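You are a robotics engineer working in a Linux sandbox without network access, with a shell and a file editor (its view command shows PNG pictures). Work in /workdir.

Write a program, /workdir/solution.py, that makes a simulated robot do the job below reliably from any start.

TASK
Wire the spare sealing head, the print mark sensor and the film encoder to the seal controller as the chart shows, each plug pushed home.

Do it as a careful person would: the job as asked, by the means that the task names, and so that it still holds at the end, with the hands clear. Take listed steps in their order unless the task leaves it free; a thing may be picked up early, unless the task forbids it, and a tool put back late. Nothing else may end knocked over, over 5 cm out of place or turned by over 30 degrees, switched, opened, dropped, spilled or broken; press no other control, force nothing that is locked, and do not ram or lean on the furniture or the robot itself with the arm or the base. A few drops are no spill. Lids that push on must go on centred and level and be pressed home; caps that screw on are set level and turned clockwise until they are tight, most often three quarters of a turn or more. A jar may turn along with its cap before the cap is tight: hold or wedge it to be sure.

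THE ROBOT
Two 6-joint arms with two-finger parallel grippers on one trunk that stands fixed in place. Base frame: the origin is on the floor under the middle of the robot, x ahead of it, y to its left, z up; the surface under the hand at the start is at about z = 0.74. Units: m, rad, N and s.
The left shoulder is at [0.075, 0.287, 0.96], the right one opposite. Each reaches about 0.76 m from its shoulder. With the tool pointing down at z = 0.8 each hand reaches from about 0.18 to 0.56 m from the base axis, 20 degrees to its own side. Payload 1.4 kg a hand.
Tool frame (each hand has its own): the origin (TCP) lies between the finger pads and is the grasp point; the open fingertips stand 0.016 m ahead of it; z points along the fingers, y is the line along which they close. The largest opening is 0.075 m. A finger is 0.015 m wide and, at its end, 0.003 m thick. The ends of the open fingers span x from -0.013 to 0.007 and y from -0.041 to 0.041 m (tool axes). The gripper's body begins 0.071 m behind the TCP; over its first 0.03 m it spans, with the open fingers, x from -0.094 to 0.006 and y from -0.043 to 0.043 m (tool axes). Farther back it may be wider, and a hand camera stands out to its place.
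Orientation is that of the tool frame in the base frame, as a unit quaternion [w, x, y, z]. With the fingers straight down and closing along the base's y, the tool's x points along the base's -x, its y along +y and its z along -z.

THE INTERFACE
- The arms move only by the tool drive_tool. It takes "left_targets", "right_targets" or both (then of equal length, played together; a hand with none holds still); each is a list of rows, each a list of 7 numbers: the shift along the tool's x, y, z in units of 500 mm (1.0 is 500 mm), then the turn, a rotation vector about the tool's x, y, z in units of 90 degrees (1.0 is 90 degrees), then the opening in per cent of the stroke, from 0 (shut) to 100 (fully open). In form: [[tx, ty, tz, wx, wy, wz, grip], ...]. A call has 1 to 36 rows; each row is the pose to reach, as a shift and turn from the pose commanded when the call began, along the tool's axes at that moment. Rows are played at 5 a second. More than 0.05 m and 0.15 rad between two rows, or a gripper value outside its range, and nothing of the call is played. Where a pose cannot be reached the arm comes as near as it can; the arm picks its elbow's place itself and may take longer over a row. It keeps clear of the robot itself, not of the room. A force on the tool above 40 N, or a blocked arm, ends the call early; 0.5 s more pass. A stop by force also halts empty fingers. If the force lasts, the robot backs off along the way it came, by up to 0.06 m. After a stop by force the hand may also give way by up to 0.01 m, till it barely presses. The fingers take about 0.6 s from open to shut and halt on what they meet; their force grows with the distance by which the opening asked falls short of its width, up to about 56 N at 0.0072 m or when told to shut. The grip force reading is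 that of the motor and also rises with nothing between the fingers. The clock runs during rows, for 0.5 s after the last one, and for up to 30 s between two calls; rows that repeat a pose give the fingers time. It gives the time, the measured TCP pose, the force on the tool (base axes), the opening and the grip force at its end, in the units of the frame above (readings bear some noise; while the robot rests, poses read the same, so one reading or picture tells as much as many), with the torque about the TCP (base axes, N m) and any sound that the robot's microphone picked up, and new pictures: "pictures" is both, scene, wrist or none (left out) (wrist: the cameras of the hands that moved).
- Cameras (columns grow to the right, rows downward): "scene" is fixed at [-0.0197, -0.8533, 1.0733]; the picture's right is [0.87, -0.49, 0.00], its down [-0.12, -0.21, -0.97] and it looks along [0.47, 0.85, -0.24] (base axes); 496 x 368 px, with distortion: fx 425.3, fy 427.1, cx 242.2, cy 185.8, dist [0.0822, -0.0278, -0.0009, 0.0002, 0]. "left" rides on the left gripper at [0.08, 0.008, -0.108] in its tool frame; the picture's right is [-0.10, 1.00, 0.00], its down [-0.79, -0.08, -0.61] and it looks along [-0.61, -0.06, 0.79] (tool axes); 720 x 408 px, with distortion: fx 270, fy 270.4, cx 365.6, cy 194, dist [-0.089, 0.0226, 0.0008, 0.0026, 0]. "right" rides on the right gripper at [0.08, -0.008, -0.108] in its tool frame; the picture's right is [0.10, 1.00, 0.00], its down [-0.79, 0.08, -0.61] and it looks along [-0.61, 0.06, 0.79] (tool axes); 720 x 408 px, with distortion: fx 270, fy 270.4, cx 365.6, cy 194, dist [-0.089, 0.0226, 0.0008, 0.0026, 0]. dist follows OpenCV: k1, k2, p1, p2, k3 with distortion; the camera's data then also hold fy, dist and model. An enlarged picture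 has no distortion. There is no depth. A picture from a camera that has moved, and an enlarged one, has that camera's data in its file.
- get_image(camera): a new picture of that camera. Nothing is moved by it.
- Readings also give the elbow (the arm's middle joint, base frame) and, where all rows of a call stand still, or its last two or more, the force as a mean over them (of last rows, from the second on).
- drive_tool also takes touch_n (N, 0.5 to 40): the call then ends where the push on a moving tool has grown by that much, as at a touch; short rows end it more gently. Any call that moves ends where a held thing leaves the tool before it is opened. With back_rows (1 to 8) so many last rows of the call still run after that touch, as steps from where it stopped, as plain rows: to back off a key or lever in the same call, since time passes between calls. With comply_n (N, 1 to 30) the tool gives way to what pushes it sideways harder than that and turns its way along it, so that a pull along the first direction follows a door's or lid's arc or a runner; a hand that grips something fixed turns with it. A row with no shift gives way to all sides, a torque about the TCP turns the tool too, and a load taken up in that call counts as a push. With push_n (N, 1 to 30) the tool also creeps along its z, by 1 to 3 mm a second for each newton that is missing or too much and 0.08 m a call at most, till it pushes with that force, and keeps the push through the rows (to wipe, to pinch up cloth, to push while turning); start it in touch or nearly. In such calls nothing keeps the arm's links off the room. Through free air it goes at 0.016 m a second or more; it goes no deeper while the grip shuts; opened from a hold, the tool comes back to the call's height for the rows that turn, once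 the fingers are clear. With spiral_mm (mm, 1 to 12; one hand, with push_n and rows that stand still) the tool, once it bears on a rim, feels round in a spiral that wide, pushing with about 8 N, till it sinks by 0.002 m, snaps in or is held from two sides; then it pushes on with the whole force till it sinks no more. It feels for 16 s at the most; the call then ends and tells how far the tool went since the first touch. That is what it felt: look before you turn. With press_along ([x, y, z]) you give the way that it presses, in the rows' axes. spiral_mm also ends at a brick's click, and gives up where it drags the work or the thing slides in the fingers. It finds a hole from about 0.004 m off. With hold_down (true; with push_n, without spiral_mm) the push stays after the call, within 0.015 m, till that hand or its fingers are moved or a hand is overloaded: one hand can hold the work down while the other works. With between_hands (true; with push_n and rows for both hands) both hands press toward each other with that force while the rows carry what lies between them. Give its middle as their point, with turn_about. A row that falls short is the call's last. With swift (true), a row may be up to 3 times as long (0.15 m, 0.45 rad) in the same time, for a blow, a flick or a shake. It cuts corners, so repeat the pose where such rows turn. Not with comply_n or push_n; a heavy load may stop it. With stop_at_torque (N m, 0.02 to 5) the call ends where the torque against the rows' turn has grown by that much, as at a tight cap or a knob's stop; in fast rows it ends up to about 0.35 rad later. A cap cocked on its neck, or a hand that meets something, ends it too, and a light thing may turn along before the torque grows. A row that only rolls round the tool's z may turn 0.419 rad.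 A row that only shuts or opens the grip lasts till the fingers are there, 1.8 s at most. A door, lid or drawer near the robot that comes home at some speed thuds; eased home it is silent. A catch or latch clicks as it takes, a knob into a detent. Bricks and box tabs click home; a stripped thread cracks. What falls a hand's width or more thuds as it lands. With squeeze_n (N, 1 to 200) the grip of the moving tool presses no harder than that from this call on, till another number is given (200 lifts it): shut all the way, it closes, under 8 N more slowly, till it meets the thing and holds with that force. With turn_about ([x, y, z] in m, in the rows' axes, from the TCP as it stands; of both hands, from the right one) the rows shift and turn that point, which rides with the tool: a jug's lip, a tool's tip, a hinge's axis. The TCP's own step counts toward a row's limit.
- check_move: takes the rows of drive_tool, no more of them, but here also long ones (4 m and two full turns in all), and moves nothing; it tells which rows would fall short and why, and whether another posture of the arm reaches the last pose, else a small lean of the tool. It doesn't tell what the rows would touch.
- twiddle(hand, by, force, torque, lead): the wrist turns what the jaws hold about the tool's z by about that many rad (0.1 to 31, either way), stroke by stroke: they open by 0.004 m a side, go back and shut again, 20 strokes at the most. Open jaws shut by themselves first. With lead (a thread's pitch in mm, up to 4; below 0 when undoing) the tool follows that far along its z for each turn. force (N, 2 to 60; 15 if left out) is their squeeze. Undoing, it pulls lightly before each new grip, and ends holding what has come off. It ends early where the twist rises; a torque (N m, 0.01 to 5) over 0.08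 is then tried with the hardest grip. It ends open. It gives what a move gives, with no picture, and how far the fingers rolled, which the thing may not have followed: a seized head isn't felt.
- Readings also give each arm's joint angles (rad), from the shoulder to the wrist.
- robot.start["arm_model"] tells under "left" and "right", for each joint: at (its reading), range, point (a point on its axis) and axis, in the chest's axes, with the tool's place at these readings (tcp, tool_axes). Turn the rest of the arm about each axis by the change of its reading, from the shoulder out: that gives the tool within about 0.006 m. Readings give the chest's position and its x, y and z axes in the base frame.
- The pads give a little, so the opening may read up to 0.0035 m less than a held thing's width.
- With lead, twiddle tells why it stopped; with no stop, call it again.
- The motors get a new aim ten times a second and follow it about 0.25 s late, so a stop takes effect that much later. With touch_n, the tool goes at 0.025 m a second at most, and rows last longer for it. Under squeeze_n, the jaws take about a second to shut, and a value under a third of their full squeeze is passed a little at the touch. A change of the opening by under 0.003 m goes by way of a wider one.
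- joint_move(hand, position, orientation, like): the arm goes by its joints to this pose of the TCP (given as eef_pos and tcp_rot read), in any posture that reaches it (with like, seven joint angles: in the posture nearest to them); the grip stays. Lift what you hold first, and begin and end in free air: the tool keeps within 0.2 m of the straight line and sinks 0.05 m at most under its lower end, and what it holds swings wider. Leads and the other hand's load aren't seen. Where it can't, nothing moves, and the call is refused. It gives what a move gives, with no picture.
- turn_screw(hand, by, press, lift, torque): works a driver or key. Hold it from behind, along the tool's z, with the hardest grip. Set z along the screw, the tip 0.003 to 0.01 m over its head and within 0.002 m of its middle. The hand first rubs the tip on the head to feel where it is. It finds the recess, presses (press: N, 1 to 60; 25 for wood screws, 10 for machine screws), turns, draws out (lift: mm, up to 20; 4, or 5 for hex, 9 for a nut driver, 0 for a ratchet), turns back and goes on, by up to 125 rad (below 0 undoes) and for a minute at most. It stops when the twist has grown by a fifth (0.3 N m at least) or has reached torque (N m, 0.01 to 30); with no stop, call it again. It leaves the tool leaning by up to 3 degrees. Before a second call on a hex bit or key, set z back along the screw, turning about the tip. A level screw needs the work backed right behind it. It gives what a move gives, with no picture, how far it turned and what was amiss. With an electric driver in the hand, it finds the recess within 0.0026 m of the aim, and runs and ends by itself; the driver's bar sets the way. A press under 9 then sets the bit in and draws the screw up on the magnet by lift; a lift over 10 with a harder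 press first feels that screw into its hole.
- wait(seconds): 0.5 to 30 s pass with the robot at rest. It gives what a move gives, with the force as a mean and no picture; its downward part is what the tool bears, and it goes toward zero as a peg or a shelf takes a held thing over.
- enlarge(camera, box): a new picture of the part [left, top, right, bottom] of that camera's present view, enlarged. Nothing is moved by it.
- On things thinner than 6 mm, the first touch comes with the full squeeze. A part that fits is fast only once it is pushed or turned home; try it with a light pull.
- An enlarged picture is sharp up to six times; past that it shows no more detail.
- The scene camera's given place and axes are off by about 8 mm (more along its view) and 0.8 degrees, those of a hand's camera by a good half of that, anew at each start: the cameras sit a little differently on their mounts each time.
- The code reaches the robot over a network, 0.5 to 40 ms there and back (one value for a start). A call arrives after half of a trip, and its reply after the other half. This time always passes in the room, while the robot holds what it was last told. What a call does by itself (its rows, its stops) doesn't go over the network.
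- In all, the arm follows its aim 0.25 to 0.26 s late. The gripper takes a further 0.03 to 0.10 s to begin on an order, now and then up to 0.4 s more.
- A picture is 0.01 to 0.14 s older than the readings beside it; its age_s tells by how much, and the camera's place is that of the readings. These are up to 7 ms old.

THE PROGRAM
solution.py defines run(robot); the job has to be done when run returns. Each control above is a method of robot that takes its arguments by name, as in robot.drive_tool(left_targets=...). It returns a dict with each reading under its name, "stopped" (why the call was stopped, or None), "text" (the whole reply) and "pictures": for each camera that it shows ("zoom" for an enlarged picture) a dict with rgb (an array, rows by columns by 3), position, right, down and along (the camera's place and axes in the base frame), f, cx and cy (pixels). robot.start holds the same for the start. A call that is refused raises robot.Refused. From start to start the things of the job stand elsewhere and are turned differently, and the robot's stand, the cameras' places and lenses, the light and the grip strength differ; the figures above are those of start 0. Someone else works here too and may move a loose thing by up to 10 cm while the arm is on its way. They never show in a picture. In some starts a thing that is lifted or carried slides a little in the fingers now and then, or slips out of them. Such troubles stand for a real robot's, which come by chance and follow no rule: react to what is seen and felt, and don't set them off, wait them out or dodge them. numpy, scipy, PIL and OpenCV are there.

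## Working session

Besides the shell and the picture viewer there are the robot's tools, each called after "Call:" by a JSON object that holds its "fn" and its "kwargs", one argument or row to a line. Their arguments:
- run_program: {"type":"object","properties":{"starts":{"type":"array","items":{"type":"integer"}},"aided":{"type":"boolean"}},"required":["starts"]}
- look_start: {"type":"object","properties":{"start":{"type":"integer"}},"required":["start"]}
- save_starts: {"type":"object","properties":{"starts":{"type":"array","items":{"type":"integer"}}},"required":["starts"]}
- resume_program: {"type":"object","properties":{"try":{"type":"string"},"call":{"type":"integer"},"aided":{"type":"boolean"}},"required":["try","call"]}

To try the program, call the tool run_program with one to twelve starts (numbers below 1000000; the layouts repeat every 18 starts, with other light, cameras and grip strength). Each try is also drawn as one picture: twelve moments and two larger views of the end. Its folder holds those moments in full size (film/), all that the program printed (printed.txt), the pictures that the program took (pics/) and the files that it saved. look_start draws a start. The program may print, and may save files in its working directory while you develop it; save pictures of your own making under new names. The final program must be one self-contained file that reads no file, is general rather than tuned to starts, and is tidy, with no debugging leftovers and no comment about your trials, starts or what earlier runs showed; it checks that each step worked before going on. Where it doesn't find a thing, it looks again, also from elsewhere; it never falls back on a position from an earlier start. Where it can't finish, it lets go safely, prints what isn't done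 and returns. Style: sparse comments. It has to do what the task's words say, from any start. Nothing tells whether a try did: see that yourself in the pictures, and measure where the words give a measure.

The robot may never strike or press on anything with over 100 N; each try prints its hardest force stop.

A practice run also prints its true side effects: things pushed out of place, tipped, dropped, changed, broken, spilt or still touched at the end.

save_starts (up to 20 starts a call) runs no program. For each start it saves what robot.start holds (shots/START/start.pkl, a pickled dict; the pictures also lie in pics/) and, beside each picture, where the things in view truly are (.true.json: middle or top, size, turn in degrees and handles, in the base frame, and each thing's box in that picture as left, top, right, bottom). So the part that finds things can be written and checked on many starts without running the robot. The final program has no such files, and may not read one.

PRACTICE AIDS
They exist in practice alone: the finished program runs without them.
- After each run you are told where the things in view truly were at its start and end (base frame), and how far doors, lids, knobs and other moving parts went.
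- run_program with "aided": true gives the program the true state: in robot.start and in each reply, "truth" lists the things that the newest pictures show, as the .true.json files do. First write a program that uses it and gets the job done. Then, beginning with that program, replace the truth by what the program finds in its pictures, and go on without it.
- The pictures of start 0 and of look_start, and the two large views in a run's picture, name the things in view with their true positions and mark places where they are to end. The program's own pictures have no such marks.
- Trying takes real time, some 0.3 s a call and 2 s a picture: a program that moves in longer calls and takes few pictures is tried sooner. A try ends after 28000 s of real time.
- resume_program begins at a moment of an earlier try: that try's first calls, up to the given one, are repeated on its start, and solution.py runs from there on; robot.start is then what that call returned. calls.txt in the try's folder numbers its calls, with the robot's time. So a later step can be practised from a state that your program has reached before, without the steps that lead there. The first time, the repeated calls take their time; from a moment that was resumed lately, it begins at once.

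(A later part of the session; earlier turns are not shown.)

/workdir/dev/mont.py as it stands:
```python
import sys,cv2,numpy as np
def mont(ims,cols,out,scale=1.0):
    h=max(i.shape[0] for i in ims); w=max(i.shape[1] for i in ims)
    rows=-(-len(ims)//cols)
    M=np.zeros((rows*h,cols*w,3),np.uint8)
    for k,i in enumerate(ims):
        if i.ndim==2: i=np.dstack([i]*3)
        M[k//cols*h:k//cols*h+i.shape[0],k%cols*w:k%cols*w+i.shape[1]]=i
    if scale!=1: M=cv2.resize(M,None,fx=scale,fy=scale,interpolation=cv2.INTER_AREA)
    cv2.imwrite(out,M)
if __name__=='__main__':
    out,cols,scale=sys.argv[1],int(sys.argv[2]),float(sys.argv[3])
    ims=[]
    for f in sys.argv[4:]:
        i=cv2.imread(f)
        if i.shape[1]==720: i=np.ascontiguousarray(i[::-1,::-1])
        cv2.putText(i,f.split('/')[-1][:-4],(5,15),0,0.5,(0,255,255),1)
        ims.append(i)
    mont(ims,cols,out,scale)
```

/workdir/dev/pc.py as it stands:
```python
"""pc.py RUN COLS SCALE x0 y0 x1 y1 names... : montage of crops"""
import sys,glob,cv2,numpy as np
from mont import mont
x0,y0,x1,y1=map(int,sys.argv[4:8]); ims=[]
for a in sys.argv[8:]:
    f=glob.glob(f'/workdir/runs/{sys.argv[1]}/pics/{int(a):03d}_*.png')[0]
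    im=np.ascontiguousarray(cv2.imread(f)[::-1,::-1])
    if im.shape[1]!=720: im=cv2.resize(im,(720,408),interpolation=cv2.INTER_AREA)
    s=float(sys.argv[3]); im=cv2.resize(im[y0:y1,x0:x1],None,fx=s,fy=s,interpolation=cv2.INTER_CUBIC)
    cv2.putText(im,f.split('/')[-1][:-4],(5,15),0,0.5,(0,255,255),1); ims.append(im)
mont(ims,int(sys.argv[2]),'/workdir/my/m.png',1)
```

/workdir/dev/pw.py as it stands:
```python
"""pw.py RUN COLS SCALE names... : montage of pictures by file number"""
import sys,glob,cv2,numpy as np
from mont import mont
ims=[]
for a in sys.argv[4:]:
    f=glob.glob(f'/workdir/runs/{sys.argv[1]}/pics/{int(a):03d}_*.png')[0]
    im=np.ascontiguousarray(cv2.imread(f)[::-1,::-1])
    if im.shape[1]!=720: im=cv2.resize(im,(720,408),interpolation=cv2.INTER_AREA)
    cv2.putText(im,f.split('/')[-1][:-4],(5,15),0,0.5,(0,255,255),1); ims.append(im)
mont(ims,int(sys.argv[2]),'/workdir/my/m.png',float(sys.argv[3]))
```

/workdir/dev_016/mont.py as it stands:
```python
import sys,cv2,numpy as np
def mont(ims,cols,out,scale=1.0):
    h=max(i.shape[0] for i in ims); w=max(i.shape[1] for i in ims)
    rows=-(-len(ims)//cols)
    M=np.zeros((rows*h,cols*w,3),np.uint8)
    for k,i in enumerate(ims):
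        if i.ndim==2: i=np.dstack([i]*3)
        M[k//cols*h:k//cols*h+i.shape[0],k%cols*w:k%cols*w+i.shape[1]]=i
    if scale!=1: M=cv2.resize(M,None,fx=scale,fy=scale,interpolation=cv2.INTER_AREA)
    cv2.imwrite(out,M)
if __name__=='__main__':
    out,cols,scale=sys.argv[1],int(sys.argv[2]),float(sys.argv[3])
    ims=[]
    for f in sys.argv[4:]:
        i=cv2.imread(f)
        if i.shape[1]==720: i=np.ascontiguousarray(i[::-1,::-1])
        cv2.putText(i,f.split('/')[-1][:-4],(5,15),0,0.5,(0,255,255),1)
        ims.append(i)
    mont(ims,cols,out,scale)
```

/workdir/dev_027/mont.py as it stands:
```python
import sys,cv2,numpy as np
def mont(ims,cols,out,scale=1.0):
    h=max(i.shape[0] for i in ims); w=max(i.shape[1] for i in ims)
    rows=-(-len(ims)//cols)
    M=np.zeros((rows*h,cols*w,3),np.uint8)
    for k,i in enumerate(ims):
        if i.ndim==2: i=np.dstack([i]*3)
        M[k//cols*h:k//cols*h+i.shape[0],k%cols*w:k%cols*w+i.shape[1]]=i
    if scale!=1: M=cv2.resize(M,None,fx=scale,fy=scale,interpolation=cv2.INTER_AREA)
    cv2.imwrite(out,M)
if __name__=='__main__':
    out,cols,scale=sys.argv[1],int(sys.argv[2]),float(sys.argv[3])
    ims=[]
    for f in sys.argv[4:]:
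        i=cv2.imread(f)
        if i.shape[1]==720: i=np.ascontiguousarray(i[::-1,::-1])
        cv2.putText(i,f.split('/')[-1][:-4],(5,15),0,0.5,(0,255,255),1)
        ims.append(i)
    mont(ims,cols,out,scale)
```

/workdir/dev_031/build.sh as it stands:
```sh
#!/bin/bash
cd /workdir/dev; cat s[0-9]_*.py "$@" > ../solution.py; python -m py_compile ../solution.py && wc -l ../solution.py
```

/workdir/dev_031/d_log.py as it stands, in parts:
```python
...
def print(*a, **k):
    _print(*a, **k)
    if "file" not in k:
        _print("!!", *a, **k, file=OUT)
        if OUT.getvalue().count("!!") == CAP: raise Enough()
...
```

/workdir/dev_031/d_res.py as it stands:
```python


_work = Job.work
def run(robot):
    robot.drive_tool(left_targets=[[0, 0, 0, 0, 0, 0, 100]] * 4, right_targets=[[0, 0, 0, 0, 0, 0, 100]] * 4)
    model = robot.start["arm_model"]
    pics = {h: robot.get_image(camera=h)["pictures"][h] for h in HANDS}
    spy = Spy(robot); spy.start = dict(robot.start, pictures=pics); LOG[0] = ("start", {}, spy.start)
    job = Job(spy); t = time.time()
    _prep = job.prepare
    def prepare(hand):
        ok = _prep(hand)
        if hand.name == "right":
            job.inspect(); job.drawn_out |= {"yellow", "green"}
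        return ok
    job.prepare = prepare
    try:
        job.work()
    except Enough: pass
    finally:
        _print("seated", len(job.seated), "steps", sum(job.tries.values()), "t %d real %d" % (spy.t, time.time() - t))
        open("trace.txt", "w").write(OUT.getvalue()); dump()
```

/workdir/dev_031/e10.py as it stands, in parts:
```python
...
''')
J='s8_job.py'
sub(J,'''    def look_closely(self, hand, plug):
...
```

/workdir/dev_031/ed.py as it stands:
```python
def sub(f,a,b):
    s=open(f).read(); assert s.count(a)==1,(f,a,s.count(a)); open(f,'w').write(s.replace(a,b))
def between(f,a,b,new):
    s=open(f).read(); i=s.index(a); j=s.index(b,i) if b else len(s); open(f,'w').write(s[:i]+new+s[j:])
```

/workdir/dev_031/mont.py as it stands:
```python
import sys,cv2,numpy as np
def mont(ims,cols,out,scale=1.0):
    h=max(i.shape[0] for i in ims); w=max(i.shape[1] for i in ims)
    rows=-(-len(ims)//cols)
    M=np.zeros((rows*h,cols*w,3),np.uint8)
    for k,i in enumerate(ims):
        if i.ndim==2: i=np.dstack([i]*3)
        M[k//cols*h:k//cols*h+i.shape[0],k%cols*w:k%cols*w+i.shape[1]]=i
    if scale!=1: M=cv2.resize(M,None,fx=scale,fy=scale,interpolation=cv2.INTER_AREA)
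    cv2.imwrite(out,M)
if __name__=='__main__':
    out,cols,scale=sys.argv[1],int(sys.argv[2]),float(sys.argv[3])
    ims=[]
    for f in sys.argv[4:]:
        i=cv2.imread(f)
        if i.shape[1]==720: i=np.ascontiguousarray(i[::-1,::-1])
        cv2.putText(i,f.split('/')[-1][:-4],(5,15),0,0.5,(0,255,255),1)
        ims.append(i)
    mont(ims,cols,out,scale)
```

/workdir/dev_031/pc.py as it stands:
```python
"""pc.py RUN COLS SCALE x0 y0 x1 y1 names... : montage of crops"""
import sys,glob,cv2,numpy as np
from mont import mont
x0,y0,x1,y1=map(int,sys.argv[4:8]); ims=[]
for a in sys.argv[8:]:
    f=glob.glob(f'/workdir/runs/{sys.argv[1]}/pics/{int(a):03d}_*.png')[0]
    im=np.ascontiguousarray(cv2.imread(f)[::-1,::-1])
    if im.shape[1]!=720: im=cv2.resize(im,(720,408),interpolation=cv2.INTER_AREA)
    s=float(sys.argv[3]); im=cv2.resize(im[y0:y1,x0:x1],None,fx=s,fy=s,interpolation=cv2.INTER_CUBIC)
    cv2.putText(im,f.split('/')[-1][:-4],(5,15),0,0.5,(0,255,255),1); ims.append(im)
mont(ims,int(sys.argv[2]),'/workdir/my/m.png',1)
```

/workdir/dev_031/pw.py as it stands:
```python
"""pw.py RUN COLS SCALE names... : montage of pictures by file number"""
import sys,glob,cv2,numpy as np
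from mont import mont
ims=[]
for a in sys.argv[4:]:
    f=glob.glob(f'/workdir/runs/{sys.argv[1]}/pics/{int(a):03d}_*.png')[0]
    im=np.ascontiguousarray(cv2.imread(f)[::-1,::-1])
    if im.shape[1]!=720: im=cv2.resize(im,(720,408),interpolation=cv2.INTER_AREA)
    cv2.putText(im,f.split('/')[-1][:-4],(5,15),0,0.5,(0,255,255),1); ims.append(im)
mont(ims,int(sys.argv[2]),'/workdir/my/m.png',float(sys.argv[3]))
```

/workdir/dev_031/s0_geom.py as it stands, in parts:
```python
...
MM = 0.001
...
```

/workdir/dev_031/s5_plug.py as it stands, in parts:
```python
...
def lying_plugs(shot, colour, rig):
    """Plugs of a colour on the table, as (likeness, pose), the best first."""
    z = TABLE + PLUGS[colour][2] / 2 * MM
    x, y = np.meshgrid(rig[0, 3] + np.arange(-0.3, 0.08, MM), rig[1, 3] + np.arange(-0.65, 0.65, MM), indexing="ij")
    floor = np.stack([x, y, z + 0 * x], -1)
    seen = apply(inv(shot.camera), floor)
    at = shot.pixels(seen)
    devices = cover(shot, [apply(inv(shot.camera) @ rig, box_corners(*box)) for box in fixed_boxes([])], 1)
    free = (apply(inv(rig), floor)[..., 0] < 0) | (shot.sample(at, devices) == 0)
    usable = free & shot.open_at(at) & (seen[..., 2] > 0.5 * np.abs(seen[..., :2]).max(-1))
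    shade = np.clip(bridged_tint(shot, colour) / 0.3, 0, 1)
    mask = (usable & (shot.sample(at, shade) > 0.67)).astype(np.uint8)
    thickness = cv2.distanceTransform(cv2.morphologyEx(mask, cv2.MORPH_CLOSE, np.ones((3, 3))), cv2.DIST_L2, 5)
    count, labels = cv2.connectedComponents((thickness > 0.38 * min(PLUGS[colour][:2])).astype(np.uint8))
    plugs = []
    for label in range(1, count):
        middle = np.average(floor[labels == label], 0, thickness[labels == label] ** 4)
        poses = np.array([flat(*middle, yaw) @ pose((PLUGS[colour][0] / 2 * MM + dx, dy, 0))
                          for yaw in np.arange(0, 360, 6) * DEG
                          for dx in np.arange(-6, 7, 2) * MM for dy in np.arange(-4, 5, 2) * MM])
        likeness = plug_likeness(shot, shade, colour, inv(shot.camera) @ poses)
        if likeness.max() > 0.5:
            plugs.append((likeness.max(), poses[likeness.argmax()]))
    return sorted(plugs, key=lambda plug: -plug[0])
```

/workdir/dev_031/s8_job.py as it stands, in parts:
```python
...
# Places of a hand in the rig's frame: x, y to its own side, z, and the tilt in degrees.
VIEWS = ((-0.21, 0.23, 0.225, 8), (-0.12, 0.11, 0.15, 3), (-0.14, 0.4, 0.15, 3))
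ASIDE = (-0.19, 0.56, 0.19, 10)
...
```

```bash
cd /workdir/dev; python pc.py 031_start60209 3 0.95 120 130 620 400 20 38 99 137 175 204 233 279 296 347 377 421 && echo ok
```

```text
ok
```

View /workdir/my/m.png

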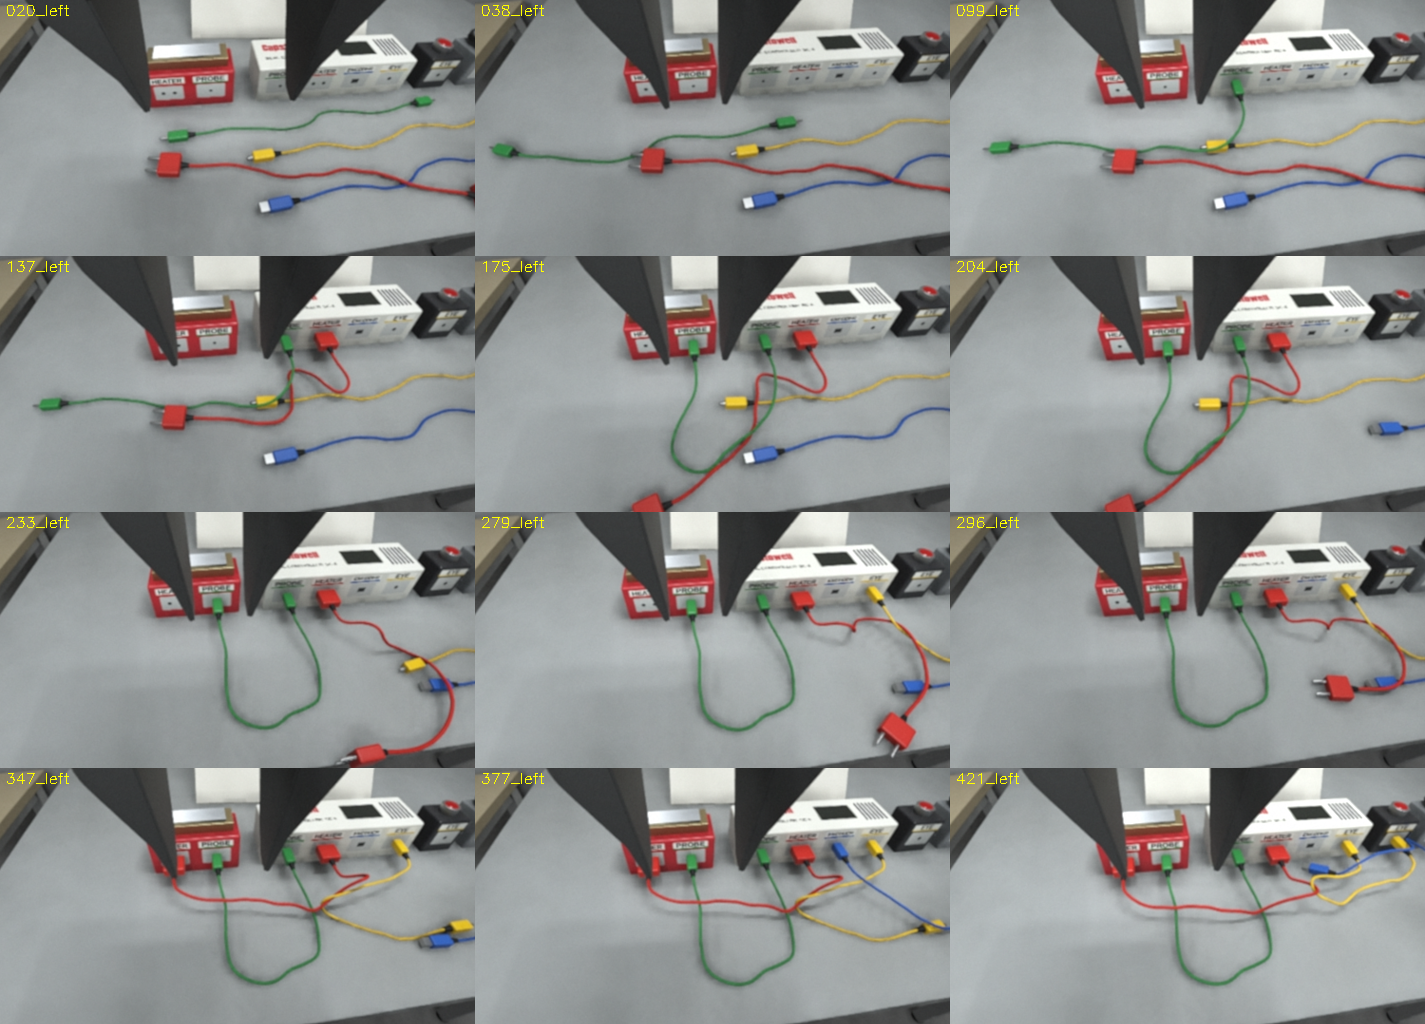

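```bash
cd /workdir/dev; cmp ../solution.py ../solution_031.py && echo same; python pw.py 031_start60209 2 1 175 176 178 185 && echo ok
python - <<'E'
import glob
F=sorted((int(f.split('/')[-1].split('_')[0]),f.split('/')[-1]) for f in glob.glob('/workdir/runs/031_start60209/pics/*.png'))
F=[f for f in F if f[0]]
C=[l.split() for l in open('/workdir/runs/031_start60209/calls.txt') if 'get_image' in l or 'enlarge' in l]
print(len(F),len(C))
for f,c in zip(F,C):
    if f[0] in(137,175,176,421,682): print(f,c)
E
```

```text
same
ok
257 257
(137, '137_left.png') ['116', '199.3', 's', 'get_image']
(175, '175_left.png') ['150', '243.5', 's', 'get_image']
(176, '176_right.png') ['151', '245.7', 's', 'get_image']
(421, '421_left.png') ['380', '600.1', 's', 'get_image']
(682, '682_left.png') ['634', '887.5', 's', 'get_image']
```

View /workdir/my/m.png

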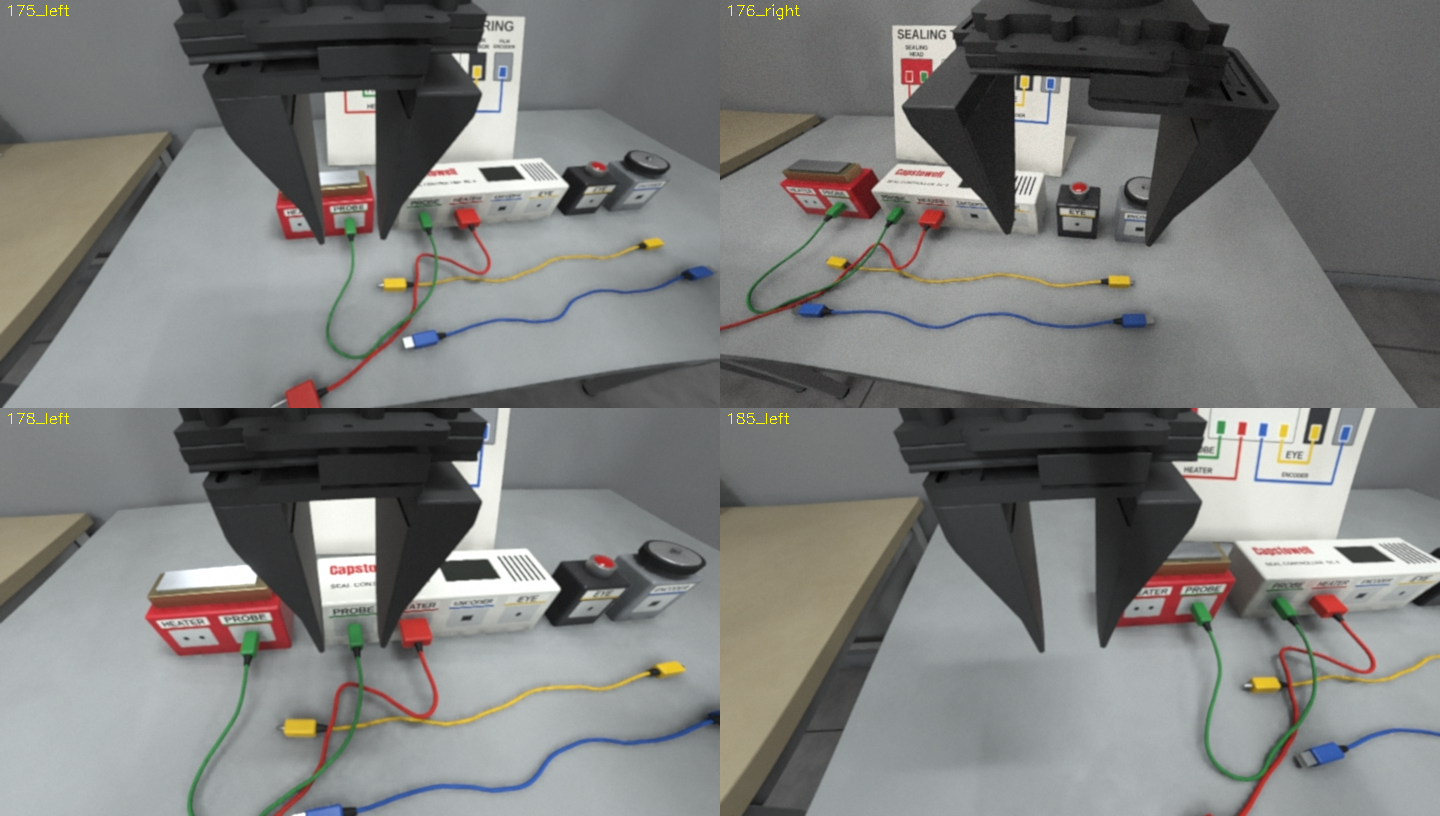

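```bash
cd /workdir/dev && python - <<'E'
from ed import *
sub('s8_job.py','VIEWS = ((-0.21, 0.23, 0.225, 8), (-0.12, 0.11, 0.15, 3), (-0.14, 0.4, 0.15, 3))',
 'VIEWS = ((-0.21, 0.23, 0.225, 8), (-0.12, 0.11, 0.15, 3), (-0.21, 0.16, 0.19, -12), (-0.14, 0.4, 0.15, 3))')
sub('s5_plug.py','np.arange(-0.3, 0.08, MM)','np.arange(-0.35, 0.08, MM)')
sub('d_res.py','{"yellow", "green"}','{"green"}')
E
./final.sh; ./build.sh d_log.py d_res.py
```

```text
1565 ../solution.py
undefined []
long lines []
1645 ../solution.py
```

Call:
{"fn": "resume_program", "kwargs": {
  "try": "031_start60209",
  "call": 150,
  "aided": false
}}

```text
start 60209: the program ran to its end; ended at 604 s after 290 calls; force stops 0; side effects: none; picture: runs/032_start60209/film.png
truly, at the start (base frame, m): green probe lead middle [0.473, 0.096, 0.743]; green plug middle [0.459, 0.323, 0.747], turned 4.0 degrees; green plug middle [0.488, -0.13, 0.747], turned -176.0 degrees; red heater lead middle [0.372, 0.109, 0.744]; red plug middle [0.41, 0.336, 0.748], turned -7.0 degrees; red plug middle [0.307, -0.11, 0.748], turned 157.0 degrees; blue encoder lead middle [0.36, -0.038, 0.743]; blue plug middle [0.339, 0.187, 0.747], turned 5.0 degrees; blue plug middle [0.381, -0.264, 0.747], turned -173.0 degrees; yellow eye lead middle [0.427, -0.031, 0.743]; yellow plug middle [0.412, 0.193, 0.747], turned 4.0 degrees; yellow plug middle [0.441, -0.255, 0.747], turned -176.0 degrees
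truly, at the end (base frame, m): green probe lead middle [0.404, 0.242, 0.757]; green plug middle [0.51, 0.265, 0.778], turned -90.0 degrees; green plug middle [0.51, 0.145, 0.778], turned -90.0 degrees; red heater lead middle [0.42, 0.197, 0.761]; red plug middle [0.512, 0.335, 0.778], turned -90.0 degrees; red plug middle [0.512, 0.075, 0.778], turned -90.0 degrees; blue encoder lead middle [0.41, -0.136, 0.763]; blue plug middle [0.51, 0.005, 0.778], turned -90.0 degrees; blue plug middle [0.51, -0.275, 0.778], turned -90.0 degrees; yellow eye lead middle [0.39, -0.117, 0.756]; yellow plug middle [0.508, -0.065, 0.778], turned -90.0 degrees; yellow plug middle [0.508, -0.172, 0.778], turned -90.0 degrees
seated 8 steps 7 t 604 real 680
```

```bash
cd /workdir/dev; ./final.sh; grep -E "STEP|LOOSEN|!!|survey" ../runs/032_start60209/trace.txt | cut -c1-160; diff ../solution_031.py ../solution.py; grep -n -E "pickle|Spy|dev only|truth|\blog\(" ../solution.py | grep -v np.log; tail -16 ../solution.py
```

```text
1565 ../solution.py
undefined []
long lines []
#36 survey y(83,-285,-84) b(185,146,96) y(104,169,84) b(145,-303,-84) 
#42 survey b(142,-306,-84) y(83,-286,-84) y(104,169,84) b(184,146,96) 
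#48 survey b(142,-306,-84) y(83,-286,-84) y(104,169,84) b(185,146,96) r(239,296,108) 
#48 STEP connect 295 t=322
#84 survey y(83,-285,-84) b(143,-303,-78) b(185,146,96) y(104,170,84) 
#84 STEP draw_out blue t=362
#98 survey y(83,-285,-84) b(182,-85,84) b(162,-535,-72) y(104,169,84) 
#98 STEP draw_out yellow t=389
#112 survey b(182,-85,84) y(101,-84,84) b(162,-533,-72) y(86,-536,-72) 
#112 STEP connect -105 t=415
#142 survey b(182,-85,84) y(98,-487,-72) b(162,-535,-72) 
#142 STEP connect -35 t=454
#193 survey b(181,-406,-90) y(98,-487,-72) 
#193 STEP connect -212 t=503
#227 survey b(197,-336,-72) 
#227 STEP connect -314.7 t=541
544c544
<     x, y = np.meshgrid(rig[0, 3] + np.arange(-0.3, 0.08, MM), rig[1, 3] + np.arange(-0.65, 0.65, MM), indexing="ij")
---
>     x, y = np.meshgrid(rig[0, 3] + np.arange(-0.35, 0.08, MM), rig[1, 3] + np.arange(-0.65, 0.65, MM), indexing="ij")
1010c1010
< VIEWS = ((-0.21, 0.23, 0.225, 8), (-0.12, 0.11, 0.15, 3), (-0.14, 0.4, 0.15, 3))
---
> VIEWS = ((-0.21, 0.23, 0.225, 8), (-0.12, 0.11, 0.15, 3), (-0.21, 0.16, 0.19, -12), (-0.14, 0.4, 0.15, 3))
        self.attempt(self.retire_both)


def run(robot):
    job = Job(robot)
    try:
        job.work()
    except Exception as error:
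        print(f"Stopped: {error!r}")
        for hand in job.hands.values():
            with suppress(robot.Refused):
                job.recover(hand)
    for name, device in DEVICES.items():
        for colour, y in device["sockets"].items():
            if (colour, y) not in job.seated:
                print(f"Not done: the {colour} plug is not home in the {name}.")
```

Call:
{"fn": "run_program", "kwargs": {
  "starts": [70002,70021,70041,70062,70084,70103,70122,70143,70163,70171,70184,70209],
  "aided": false
}}

```text
start 70002: the program ran to its end; ended at 538 s after 381 calls; force stops 0; side effects: none; picture: runs/033_start70002/film.png
truly, at the start (base frame, m): green probe lead middle [0.413, 0.049, 0.743]; green plug middle [0.4, 0.276, 0.747], turned 4.0 degrees; green plug middle [0.421, -0.178, 0.747], turned -179.0 degrees; red heater lead middle [0.322, 0.066, 0.744]; red plug middle [0.302, 0.294, 0.748], turned 4.0 degrees; red plug middle [0.376, -0.156, 0.748], turned -157.0 degrees; blue encoder lead middle [0.334, -0.174, 0.743]; blue plug middle [0.352, 0.052, 0.747], turned -9.0 degrees; blue plug middle [0.327, -0.401, 0.747], turned 178.0 degrees; yellow eye lead middle [0.434, -0.159, 0.743]; yellow plug middle [0.442, 0.065, 0.747], turned -2.0 degrees; yellow plug middle [0.424, -0.383, 0.747], turned 176.0 degrees
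truly, at the end (base frame, m): green probe lead middle [0.354, 0.094, 0.759]; green plug middle [0.46, 0.165, 0.778], turned -90.0 degrees; green plug middle [0.46, 0.045, 0.778], turned -90.0 degrees; red heater lead middle [0.357, 0.107, 0.758]; red plug middle [0.463, 0.235, 0.778], turned -90.0 degrees; red plug middle [0.462, -0.025, 0.778], turned -90.0 degrees; blue encoder lead middle [0.359, -0.235, 0.763]; blue plug middle [0.459, -0.095, 0.778], turned -90.0 degrees; blue plug middle [0.459, -0.375, 0.778], turned -91.0 degrees; yellow eye lead middle [0.34, -0.217, 0.756]; yellow plug middle [0.458, -0.165, 0.778], turned -90.0 degrees; yellow plug middle [0.457, -0.273, 0.778], turned -88.0 degrees

start 70021: the program ran to its end; ended at 560 s after 360 calls; force stops 0; side effects: none; picture: runs/033_start70021/film.png
truly, at the start (base frame, m): green probe lead middle [0.41, 0.036, 0.743]; green plug middle [0.374, 0.261, 0.747], turned 6.0 degrees; green plug middle [0.446, -0.189, 0.747], turned -171.0 degrees; red heater lead middle [0.385, 0.062, 0.745]; red plug middle [0.431, 0.286, 0.748], turned -11.0 degrees; red plug middle [0.343, -0.163, 0.748], turned 170.0 degrees; blue encoder lead middle [0.303, -0.179, 0.743]; blue plug middle [0.266, 0.044, 0.747], turned 9.0 degrees; blue plug middle [0.34, -0.403, 0.747], turned -171.0 degrees; yellow eye lead middle [0.355, -0.086, 0.743]; yellow plug middle [0.348, 0.138, 0.747], turned 2.0 degrees; yellow plug middle [0.364, -0.311, 0.747], turned -178.0 degrees
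truly, at the end (base frame, m): green probe lead middle [0.343, 0.107, 0.757]; green plug middle [0.46, 0.165, 0.778], turned -90.0 degrees; green plug middle [0.46, 0.045, 0.778], turned -90.0 degrees; red heater lead middle [0.355, 0.104, 0.762]; red plug middle [0.463, 0.235, 0.778], turned -90.0 degrees; red plug middle [0.462, -0.025, 0.778], turned -90.0 degrees; blue encoder lead middle [0.359, -0.236, 0.762]; blue plug middle [0.459, -0.095, 0.778], turned -90.0 degrees; blue plug middle [0.459, -0.375, 0.778], turned -90.0 degrees; yellow eye lead middle [0.34, -0.217, 0.756]; yellow plug middle [0.458, -0.165, 0.778], turned -90.0 degrees; yellow plug middle [0.458, -0.272, 0.778], turned -90.0 degrees
Setback: the socket is not seen.

start 70041: the program ran to its end; ended at 557 s after 375 calls; force stops 0; side effects: none; picture: runs/033_start70041/film.png
truly, at the start (base frame, m): green probe lead middle [0.438, 0.155, 0.743]; green plug middle [0.44, 0.382, 0.747], turned 0.0 degrees; green plug middle [0.439, -0.072, 0.747], turned -178.0 degrees; red heater lead middle [0.344, 0.143, 0.743]; red plug middle [0.356, 0.373, 0.748], turned -3.0 degrees; red plug middle [0.331, -0.086, 0.748], turned 177.0 degrees; blue encoder lead middle [0.3, -0.011, 0.743]; blue plug middle [0.289, 0.216, 0.747], turned 3.0 degrees; blue plug middle [0.312, -0.237, 0.747], turned -177.0 degrees; yellow eye lead middle [0.409, -0.043, 0.743]; yellow plug middle [0.382, 0.18, 0.747], turned 8.0 degrees; yellow plug middle [0.444, -0.266, 0.747], turned -172.0 degrees
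truly, at the end (base frame, m): green probe lead middle [0.342, 0.215, 0.758]; green plug middle [0.46, 0.265, 0.778], turned -90.0 degrees; green plug middle [0.46, 0.145, 0.778], turned -90.0 degrees; red heater lead middle [0.359, 0.201, 0.758]; red plug middle [0.463, 0.335, 0.778], turned -90.0 degrees; red plug middle [0.463, 0.075, 0.778], turned -90.0 degrees; blue encoder lead middle [0.359, -0.136, 0.762]; blue plug middle [0.459, 0.005, 0.778], turned -90.0 degrees; blue plug middle [0.459, -0.275, 0.778], turned -90.0 degrees; yellow eye lead middle [0.34, -0.117, 0.756]; yellow plug middle [0.458, -0.065, 0.778], turned -90.0 degrees; yellow plug middle [0.458, -0.172, 0.778], turned -90.0 degrees

start 70062: the program ran to its end; ended at 627 s after 394 calls; force stops 0; side effects: none; picture: runs/033_start70062/film.png
truly, at the start (base frame, m): green probe lead middle [0.396, -0.063, 0.743]; green plug middle [0.364, 0.162, 0.747], turned 9.0 degrees; green plug middle [0.433, -0.287, 0.747], turned -170.0 degrees; red heater lead middle [0.335, 0.012, 0.743]; red plug middle [0.344, 0.241, 0.748], turned -2.0 degrees; red plug middle [0.304, -0.215, 0.748], turned 168.0 degrees; blue encoder lead middle [0.274, -0.168, 0.743]; blue plug middle [0.291, 0.058, 0.747], turned -4.0 degrees; blue plug middle [0.256, -0.394, 0.747], turned 176.0 degrees; yellow eye lead middle [0.349, -0.209, 0.743]; yellow plug middle [0.361, 0.016, 0.747], turned -2.0 degrees; yellow plug middle [0.333, -0.433, 0.747], turned 176.0 degrees
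truly, at the end (base frame, m): green probe lead middle [0.413, 0.02, 0.76]; green plug middle [0.46, 0.115, 0.778], turned -90.0 degrees; green plug middle [0.46, -0.005, 0.778], turned -90.0 degrees; red heater lead middle [0.357, 0.054, 0.758]; red plug middle [0.463, 0.185, 0.778], turned -90.0 degrees; red plug middle [0.462, -0.075, 0.778], turned -90.0 degrees; blue encoder lead middle [0.36, -0.286, 0.762]; blue plug middle [0.459, -0.145, 0.778], turned -90.0 degrees; blue plug middle [0.459, -0.425, 0.778], turned -90.0 degrees; yellow eye lead middle [0.34, -0.266, 0.756]; yellow plug middle [0.458, -0.215, 0.778], turned -90.0 degrees; yellow plug middle [0.458, -0.322, 0.778], turned -90.0 degrees
Setback: the socket is not seen.

start 70084: the program ran to its end; ended at 540 s after 333 calls; force stops 0; side effects: none; picture: runs/033_start70084/film.png
truly, at the start (base frame, m): green probe lead middle [0.424, 0.109, 0.743]; green plug middle [0.433, 0.336, 0.747], turned -2.0 degrees; green plug middle [0.415, -0.118, 0.747], turned 178.0 degrees; red heater lead middle [0.33, 0.159, 0.743]; red plug middle [0.33, 0.388, 0.748], turned 1.0 degrees; red plug middle [0.304, -0.068, 0.748], turned 166.0 degrees; blue encoder lead middle [0.264, 0.094, 0.743]; blue plug middle [0.259, 0.32, 0.747], turned 1.0 degrees; blue plug middle [0.27, -0.133, 0.747], turned -179.0 degrees; yellow eye lead middle [0.361, 0.034, 0.743]; yellow plug middle [0.388, 0.257, 0.747], turned -7.0 degrees; yellow plug middle [0.333, -0.189, 0.747], turned 173.0 degrees
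truly, at the end (base frame, m): green probe lead middle [0.34, 0.21, 0.758]; green plug middle [0.46, 0.265, 0.778], turned -90.0 degrees; green plug middle [0.46, 0.145, 0.778], turned -90.0 degrees; red heater lead middle [0.356, 0.204, 0.758]; red plug middle [0.462, 0.335, 0.778], turned -90.0 degrees; red plug middle [0.462, 0.075, 0.778], turned -90.0 degrees; blue encoder lead middle [0.36, -0.136, 0.762]; blue plug middle [0.459, 0.005, 0.778], turned -90.0 degrees; blue plug middle [0.459, -0.275, 0.778], turned -90.0 degrees; yellow eye lead middle [0.34, -0.116, 0.756]; yellow plug middle [0.458, -0.065, 0.778], turned -90.0 degrees; yellow plug middle [0.458, -0.172, 0.778], turned -90.0 degrees

start 70103: the program ran to its end; ended at 580 s after 421 calls; force stops 0; side effects: none; picture: runs/033_start70103/film.png
truly, at the start (base frame, m): green probe lead middle [0.412, 0.109, 0.743]; green plug middle [0.393, 0.335, 0.747], turned 6.0 degrees; green plug middle [0.45, -0.113, 0.747], turned -164.0 degrees; red heater lead middle [0.301, 0.038, 0.743]; red plug middle [0.293, 0.267, 0.748], turned 2.0 degrees; red plug middle [0.309, -0.192, 0.748], turned -178.0 degrees; blue encoder lead middle [0.334, -0.136, 0.743]; blue plug middle [0.345, 0.09, 0.747], turned -3.0 degrees; blue plug middle [0.324, -0.362, 0.747], turned 177.0 degrees; yellow eye lead middle [0.429, -0.135, 0.743]; yellow plug middle [0.449, 0.088, 0.747], turned -3.0 degrees; yellow plug middle [0.408, -0.358, 0.747], turned 177.0 degrees
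truly, at the end (base frame, m): green probe lead middle [0.341, 0.159, 0.757]; green plug middle [0.46, 0.215, 0.778], turned -90.0 degrees; green plug middle [0.46, 0.095, 0.778], turned -90.0 degrees; red heater lead middle [0.355, 0.154, 0.762]; red plug middle [0.463, 0.285, 0.778], turned -90.0 degrees; red plug middle [0.462, 0.025, 0.778], turned -90.0 degrees; blue encoder lead middle [0.359, -0.186, 0.762]; blue plug middle [0.459, -0.045, 0.778], turned -90.0 degrees; blue plug middle [0.459, -0.325, 0.778], turned -90.0 degrees; yellow eye lead middle [0.34, -0.167, 0.756]; yellow plug middle [0.458, -0.115, 0.778], turned -90.0 degrees; yellow plug middle [0.458, -0.222, 0.778], turned -90.0 degrees
Setback: the plug does not go in.

start 70122: the program ran to its end; ended at 509 s after 322 calls; force stops 0; side effects: none; picture: runs/033_start70122/film.png
truly, at the start (base frame, m): green probe lead middle [0.477, -0.014, 0.743]; green plug middle [0.476, 0.211, 0.747], turned 0.0 degrees; green plug middle [0.471, -0.238, 0.747], turned 176.0 degrees; red heater lead middle [0.405, 0.041, 0.743]; red plug middle [0.415, 0.27, 0.748], turned -3.0 degrees; red plug middle [0.395, -0.188, 0.748], turned 177.0 degrees; blue encoder lead middle [0.34, -0.116, 0.743]; blue plug middle [0.311, 0.109, 0.747], turned 7.0 degrees; blue plug middle [0.37, -0.34, 0.747], turned -173.0 degrees; yellow eye lead middle [0.486, -0.152, 0.743]; yellow plug middle [0.496, 0.071, 0.747], turned -3.0 degrees; yellow plug middle [0.481, -0.375, 0.747], turned 177.0 degrees
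truly, at the end (base frame, m): green probe lead middle [0.39, 0.112, 0.758]; green plug middle [0.51, 0.165, 0.778], turned -90.0 degrees; green plug middle [0.51, 0.045, 0.778], turned -90.0 degrees; red heater lead middle [0.406, 0.105, 0.758]; red plug middle [0.513, 0.235, 0.778], turned -90.0 degrees; red plug middle [0.512, -0.025, 0.778], turned -91.0 degrees; blue encoder lead middle [0.409, -0.236, 0.762]; blue plug middle [0.509, -0.095, 0.778], turned -90.0 degrees; blue plug middle [0.509, -0.375, 0.778], turned -90.0 degrees; yellow eye lead middle [0.39, -0.216, 0.756]; yellow plug middle [0.508, -0.165, 0.778], turned -90.0 degrees; yellow plug middle [0.508, -0.272, 0.778], turned -90.0 degrees

start 70143: the program ran to its end; ended at 711 s after 436 calls; force stops 0; side effects: encoder lead a on the floor; encoder lead b on the floor; picture: runs/033_start70143/film.png
truly, at the start (base frame, m): green probe lead middle [0.462, -0.11, 0.743]; green plug middle [0.463, 0.116, 0.747], turned 0.0 degrees; green plug middle [0.461, -0.337, 0.747], turned 180.0 degrees; red heater lead middle [0.374, -0.019, 0.743]; red plug middle [0.404, 0.208, 0.748], turned -5.0 degrees; red plug middle [0.337, -0.246, 0.748], turned 170.0 degrees; blue encoder lead middle [0.314, -0.119, 0.743]; blue plug middle [0.311, 0.107, 0.747], turned 1.0 degrees; blue plug middle [0.316, -0.346, 0.747], turned -179.0 degrees; yellow eye lead middle [0.407, -0.102, 0.743]; yellow plug middle [0.418, 0.12, 0.747], turned 4.0 degrees; yellow plug middle [0.391, -0.325, 0.747], turned 179.0 degrees
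truly, at the end (base frame, m): green probe lead middle [0.391, 0.11, 0.756]; green plug middle [0.51, 0.165, 0.778], turned -90.0 degrees; green plug middle [0.51, 0.045, 0.778], turned -90.0 degrees; red heater lead middle [0.406, 0.103, 0.761]; red plug middle [0.513, 0.235, 0.778], turned -90.0 degrees; red plug middle [0.512, -0.026, 0.778], turned -88.0 degrees; blue plug middle [0.222, 0.325, 0.008], turned -54.0 degrees; yellow eye lead middle [0.39, -0.21, 0.758]; yellow plug middle [0.508, -0.165, 0.778], turned -90.0 degrees; yellow plug middle [0.508, -0.272, 0.778], turned -90.0 degrees
Not done: the blue plug is not home in the controller.
Not done: the blue plug is not home in the encoder.

start 70163: the program ran to its end; ended at 601 s after 423 calls; force stops 0; side effects: none; picture: runs/033_start70163/film.png
truly, at the start (base frame, m): green probe lead middle [0.473, 0.096, 0.743]; green plug middle [0.459, 0.323, 0.747], turned 4.0 degrees; green plug middle [0.488, -0.13, 0.747], turned -176.0 degrees; red heater lead middle [0.372, 0.109, 0.744]; red plug middle [0.41, 0.335, 0.748], turned -7.0 degrees; red plug middle [0.307, -0.11, 0.748], turned 157.0 degrees; blue encoder lead middle [0.36, -0.039, 0.743]; blue plug middle [0.34, 0.187, 0.747], turned 5.0 degrees; blue plug middle [0.381, -0.264, 0.747], turned -173.0 degrees; yellow eye lead middle [0.427, -0.031, 0.743]; yellow plug middle [0.412, 0.193, 0.747], turned 4.0 degrees; yellow plug middle [0.441, -0.256, 0.747], turned -176.0 degrees
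truly, at the end (base frame, m): green probe lead middle [0.404, 0.24, 0.757]; green plug middle [0.51, 0.265, 0.778], turned -90.0 degrees; green plug middle [0.51, 0.145, 0.778], turned -90.0 degrees; red heater lead middle [0.418, 0.198, 0.761]; red plug middle [0.513, 0.335, 0.778], turned -90.0 degrees; red plug middle [0.513, 0.075, 0.778], turned -90.0 degrees; blue encoder lead middle [0.41, -0.136, 0.763]; blue plug middle [0.51, 0.005, 0.778], turned -90.0 degrees; blue plug middle [0.509, -0.275, 0.778], turned -90.0 degrees; yellow eye lead middle [0.39, -0.119, 0.756]; yellow plug middle [0.508, -0.065, 0.778], turned -90.0 degrees; yellow plug middle [0.508, -0.172, 0.778], turned -90.0 degrees

start 70171: the program ran to its end; ended at 520 s after 336 calls; force stops 0; side effects: none; picture: runs/033_start70171/film.png
truly, at the start (base frame, m): green probe lead middle [0.475, -0.065, 0.744]; green plug middle [0.478, 0.16, 0.747], turned 1.0 degrees; green plug middle [0.479, -0.29, 0.747], turned 180.0 degrees; red heater lead middle [0.387, 0.097, 0.743]; red plug middle [0.408, 0.325, 0.748], turned -15.0 degrees; red plug middle [0.378, -0.132, 0.748], turned 176.0 degrees; blue encoder lead middle [0.449, 0.025, 0.743]; blue plug middle [0.417, 0.249, 0.747], turned 3.0 degrees; blue plug middle [0.488, -0.197, 0.748], turned -168.0 degrees; yellow eye lead middle [0.407, -0.079, 0.743]; yellow plug middle [0.398, 0.146, 0.747], turned 2.0 degrees; yellow plug middle [0.416, -0.303, 0.747], turned -178.0 degrees
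truly, at the end (base frame, m): green probe lead middle [0.39, 0.162, 0.758]; green plug middle [0.51, 0.215, 0.778], turned -90.0 degrees; green plug middle [0.51, 0.095, 0.778], turned -90.0 degrees; red heater lead middle [0.407, 0.154, 0.758]; red plug middle [0.513, 0.285, 0.778], turned -90.0 degrees; red plug middle [0.512, 0.025, 0.778], turned -90.0 degrees; blue encoder lead middle [0.412, -0.187, 0.757]; blue plug middle [0.509, -0.045, 0.778], turned -90.0 degrees; blue plug middle [0.509, -0.325, 0.778], turned -90.0 degrees; yellow eye lead middle [0.39, -0.159, 0.758]; yellow plug middle [0.508, -0.115, 0.778], turned -90.0 degrees; yellow plug middle [0.508, -0.222, 0.778], turned -90.0 degrees

start 70184: the program ran to its end; ended at 538 s after 343 calls; force stops 0; side effects: none; picture: runs/033_start70184/film.png
truly, at the start (base frame, m): green probe lead middle [0.428, 0.039, 0.743]; green plug middle [0.44, 0.265, 0.747], turned -3.0 degrees; green plug middle [0.417, -0.188, 0.747], turned 177.0 degrees; red heater lead middle [0.376, 0.174, 0.743]; red plug middle [0.413, 0.401, 0.748], turned -9.0 degrees; red plug middle [0.34, -0.053, 0.748], turned 171.0 degrees; blue encoder lead middle [0.295, 0.076, 0.743]; blue plug middle [0.288, 0.302, 0.747], turned 2.0 degrees; blue plug middle [0.303, -0.151, 0.747], turned -178.0 degrees; yellow eye lead middle [0.39, -0.084, 0.743]; yellow plug middle [0.361, 0.139, 0.748], turned 7.0 degrees; yellow plug middle [0.418, -0.307, 0.747], turned -173.0 degrees
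truly, at the end (base frame, m): green probe lead middle [0.346, 0.219, 0.759]; green plug middle [0.46, 0.265, 0.778], turned -90.0 degrees; green plug middle [0.46, 0.145, 0.778], turned -90.0 degrees; red heater lead middle [0.355, 0.206, 0.764]; red plug middle [0.463, 0.335, 0.778], turned -90.0 degrees; red plug middle [0.463, 0.075, 0.778], turned -90.0 degrees; blue encoder lead middle [0.36, -0.136, 0.763]; blue plug middle [0.459, 0.005, 0.778], turned -90.0 degrees; blue plug middle [0.459, -0.275, 0.778], turned -90.0 degrees; yellow eye lead middle [0.34, -0.118, 0.756]; yellow plug middle [0.458, -0.065, 0.778], turned -90.0 degrees; yellow plug middle [0.458, -0.172, 0.778], turned -90.0 degrees

start 70209: the program ran to its end; ended at 502 s after 301 calls; force stops 0; side effects: none; picture: runs/033_start70209/film.png
truly, at the start (base frame, m): green probe lead middle [0.416, 0.059, 0.744]; green plug middle [0.414, 0.284, 0.747], turned 1.0 degrees; green plug middle [0.41, -0.165, 0.747], turned 179.0 degrees; red heater lead middle [0.346, 0.098, 0.743]; red plug middle [0.35, 0.328, 0.748], turned -1.0 degrees; red plug middle [0.341, -0.131, 0.748], turned 179.0 degrees; blue encoder lead middle [0.306, -0.214, 0.743]; blue plug middle [0.268, 0.009, 0.747], turned 10.0 degrees; blue plug middle [0.344, -0.438, 0.747], turned -170.0 degrees; yellow eye lead middle [0.424, -0.05, 0.744]; yellow plug middle [0.399, 0.17, 0.748], turned 12.0 degrees; yellow plug middle [0.445, -0.273, 0.747], turned -177.0 degrees; wiring chart middle [0.728, -0.107, 0.873], turned -105.0 degrees
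truly, at the end (base frame, m): green probe lead middle [0.34, 0.111, 0.758]; green plug middle [0.46, 0.165, 0.778], turned -90.0 degrees; green plug middle [0.46, 0.045, 0.778], turned -90.0 degrees; red heater lead middle [0.357, 0.105, 0.758]; red plug middle [0.462, 0.235, 0.778], turned -90.0 degrees; red plug middle [0.462, -0.025, 0.778], turned -90.0 degrees; blue encoder lead middle [0.359, -0.236, 0.763]; blue plug middle [0.459, -0.095, 0.778], turned -90.0 degrees; blue plug middle [0.459, -0.375, 0.778], turned -90.0 degrees; yellow eye lead middle [0.34, -0.219, 0.756]; yellow plug middle [0.458, -0.165, 0.778], turned -90.0 degrees; yellow plug middle [0.458, -0.272, 0.778], turned -90.0 degrees
```

View /workdir/runs/033_start70143/film.png

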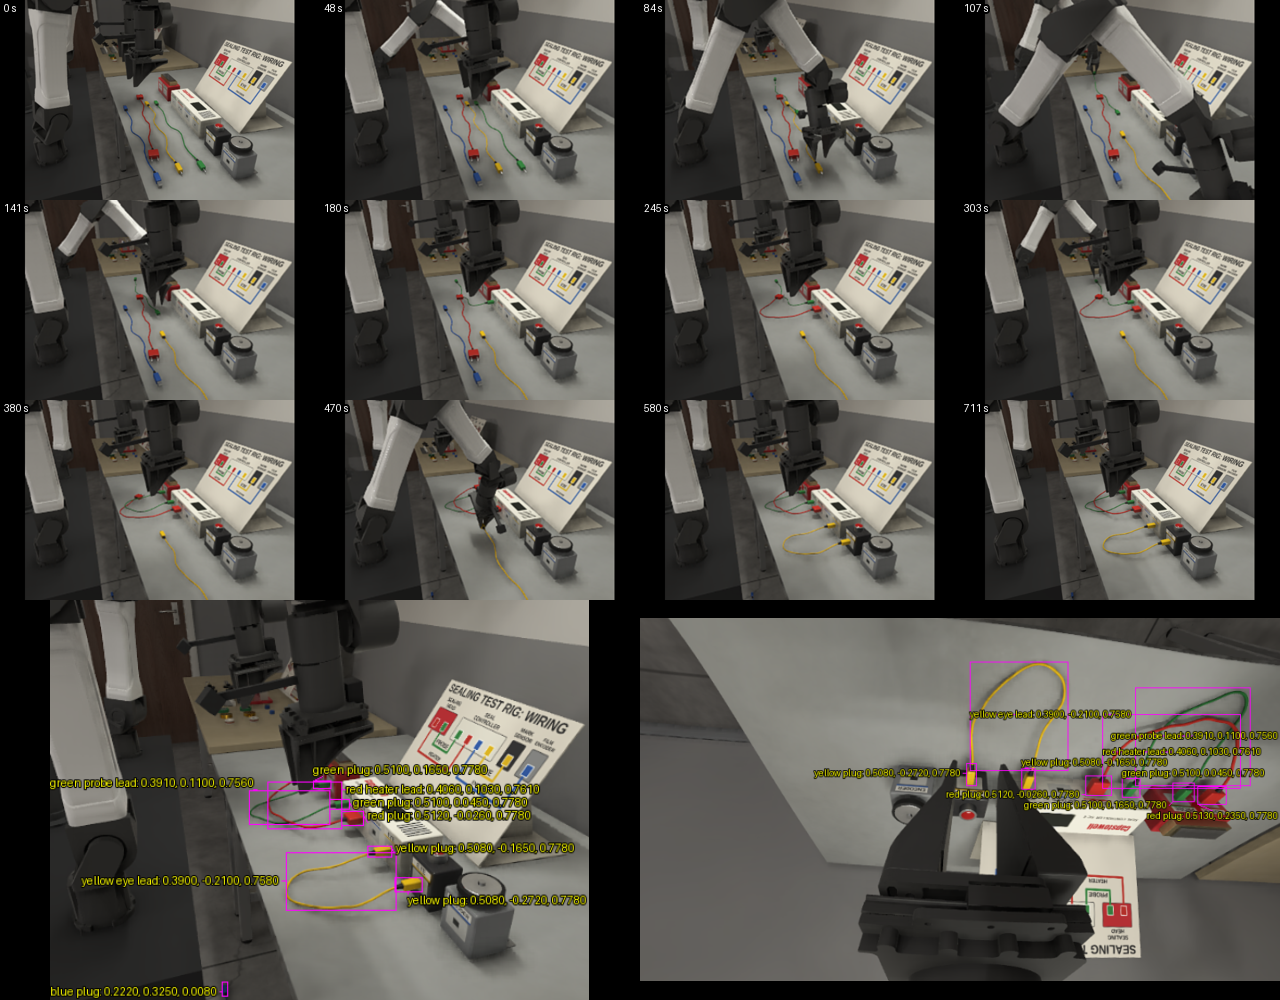

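```bash
cd /workdir/runs; cp ../solution.py ../solution_033.py; rm -rf ../dev_033; cp -r ../dev ../dev_033; for r in 033_start70143; do ls $r/pics/*.png | grep -v zoom | xargs -n1 basename | sed 's/.png//; s/_left/L/; s/_right/R/' | head -75 | tr '\n' ' '; echo; done
```

```text
000L 000R 000_scene 002L 005L 010R 013R 019L 020R 024L 038L 039R 042R 051L 071L 072R 076L 083L 086L 094L 102L 107L 108R 113L 120L 123L 131L 138L 142L 148L 149R 152L 156R 159L 163R 166L 170R 174L 180L 183L 190L 197L 202L 203R 206L 209R 213L 216R 219L 222R 226L 232L 235L 243L 250L 257L 262L 263R 266L 269R 272L 275R 279L 282R 285R 292R 295R 300R 307R 312L 313R 316L 319R 322L 325R 
```

```bash
cd /workdir/dev; python pw.py 033_start70143 2 1 107 108 113 120 123 148 && echo ok
python - <<'E'
import glob
F=sorted((int(f.split('/')[-1].split('_')[0]),f.split('/')[-1]) for f in glob.glob('/workdir/runs/033_start70143/pics/*.png'))
F=[f for f in F if f[0]]
C=[l.split() for l in open('/workdir/runs/033_start70143/calls.txt') if 'get_image' in l or 'enlarge' in l]
for f,c in zip(F,C):
    if f[0] in(71,107,108,113,120,123,148): print(f,c)
E
```

```text
ok
(71, '071_left.png') ['57', '122.2', 's', 'get_image']
(107, '107_left.png') ['88', '174.8', 's', 'get_image']
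(108, '108_right.png') ['89', '180.3', 's', 'get_image']
(113, '113_left.png') ['92', '196.8', 's', 'get_image']
(120, '120_left.png') ['98', '206.3', 's', 'get_image']
(123, '123_left.png') ['101', '211.5', 's', 'get_image']
(148, '148_left.png') ['124', '241.4', 's', 'get_image']
```

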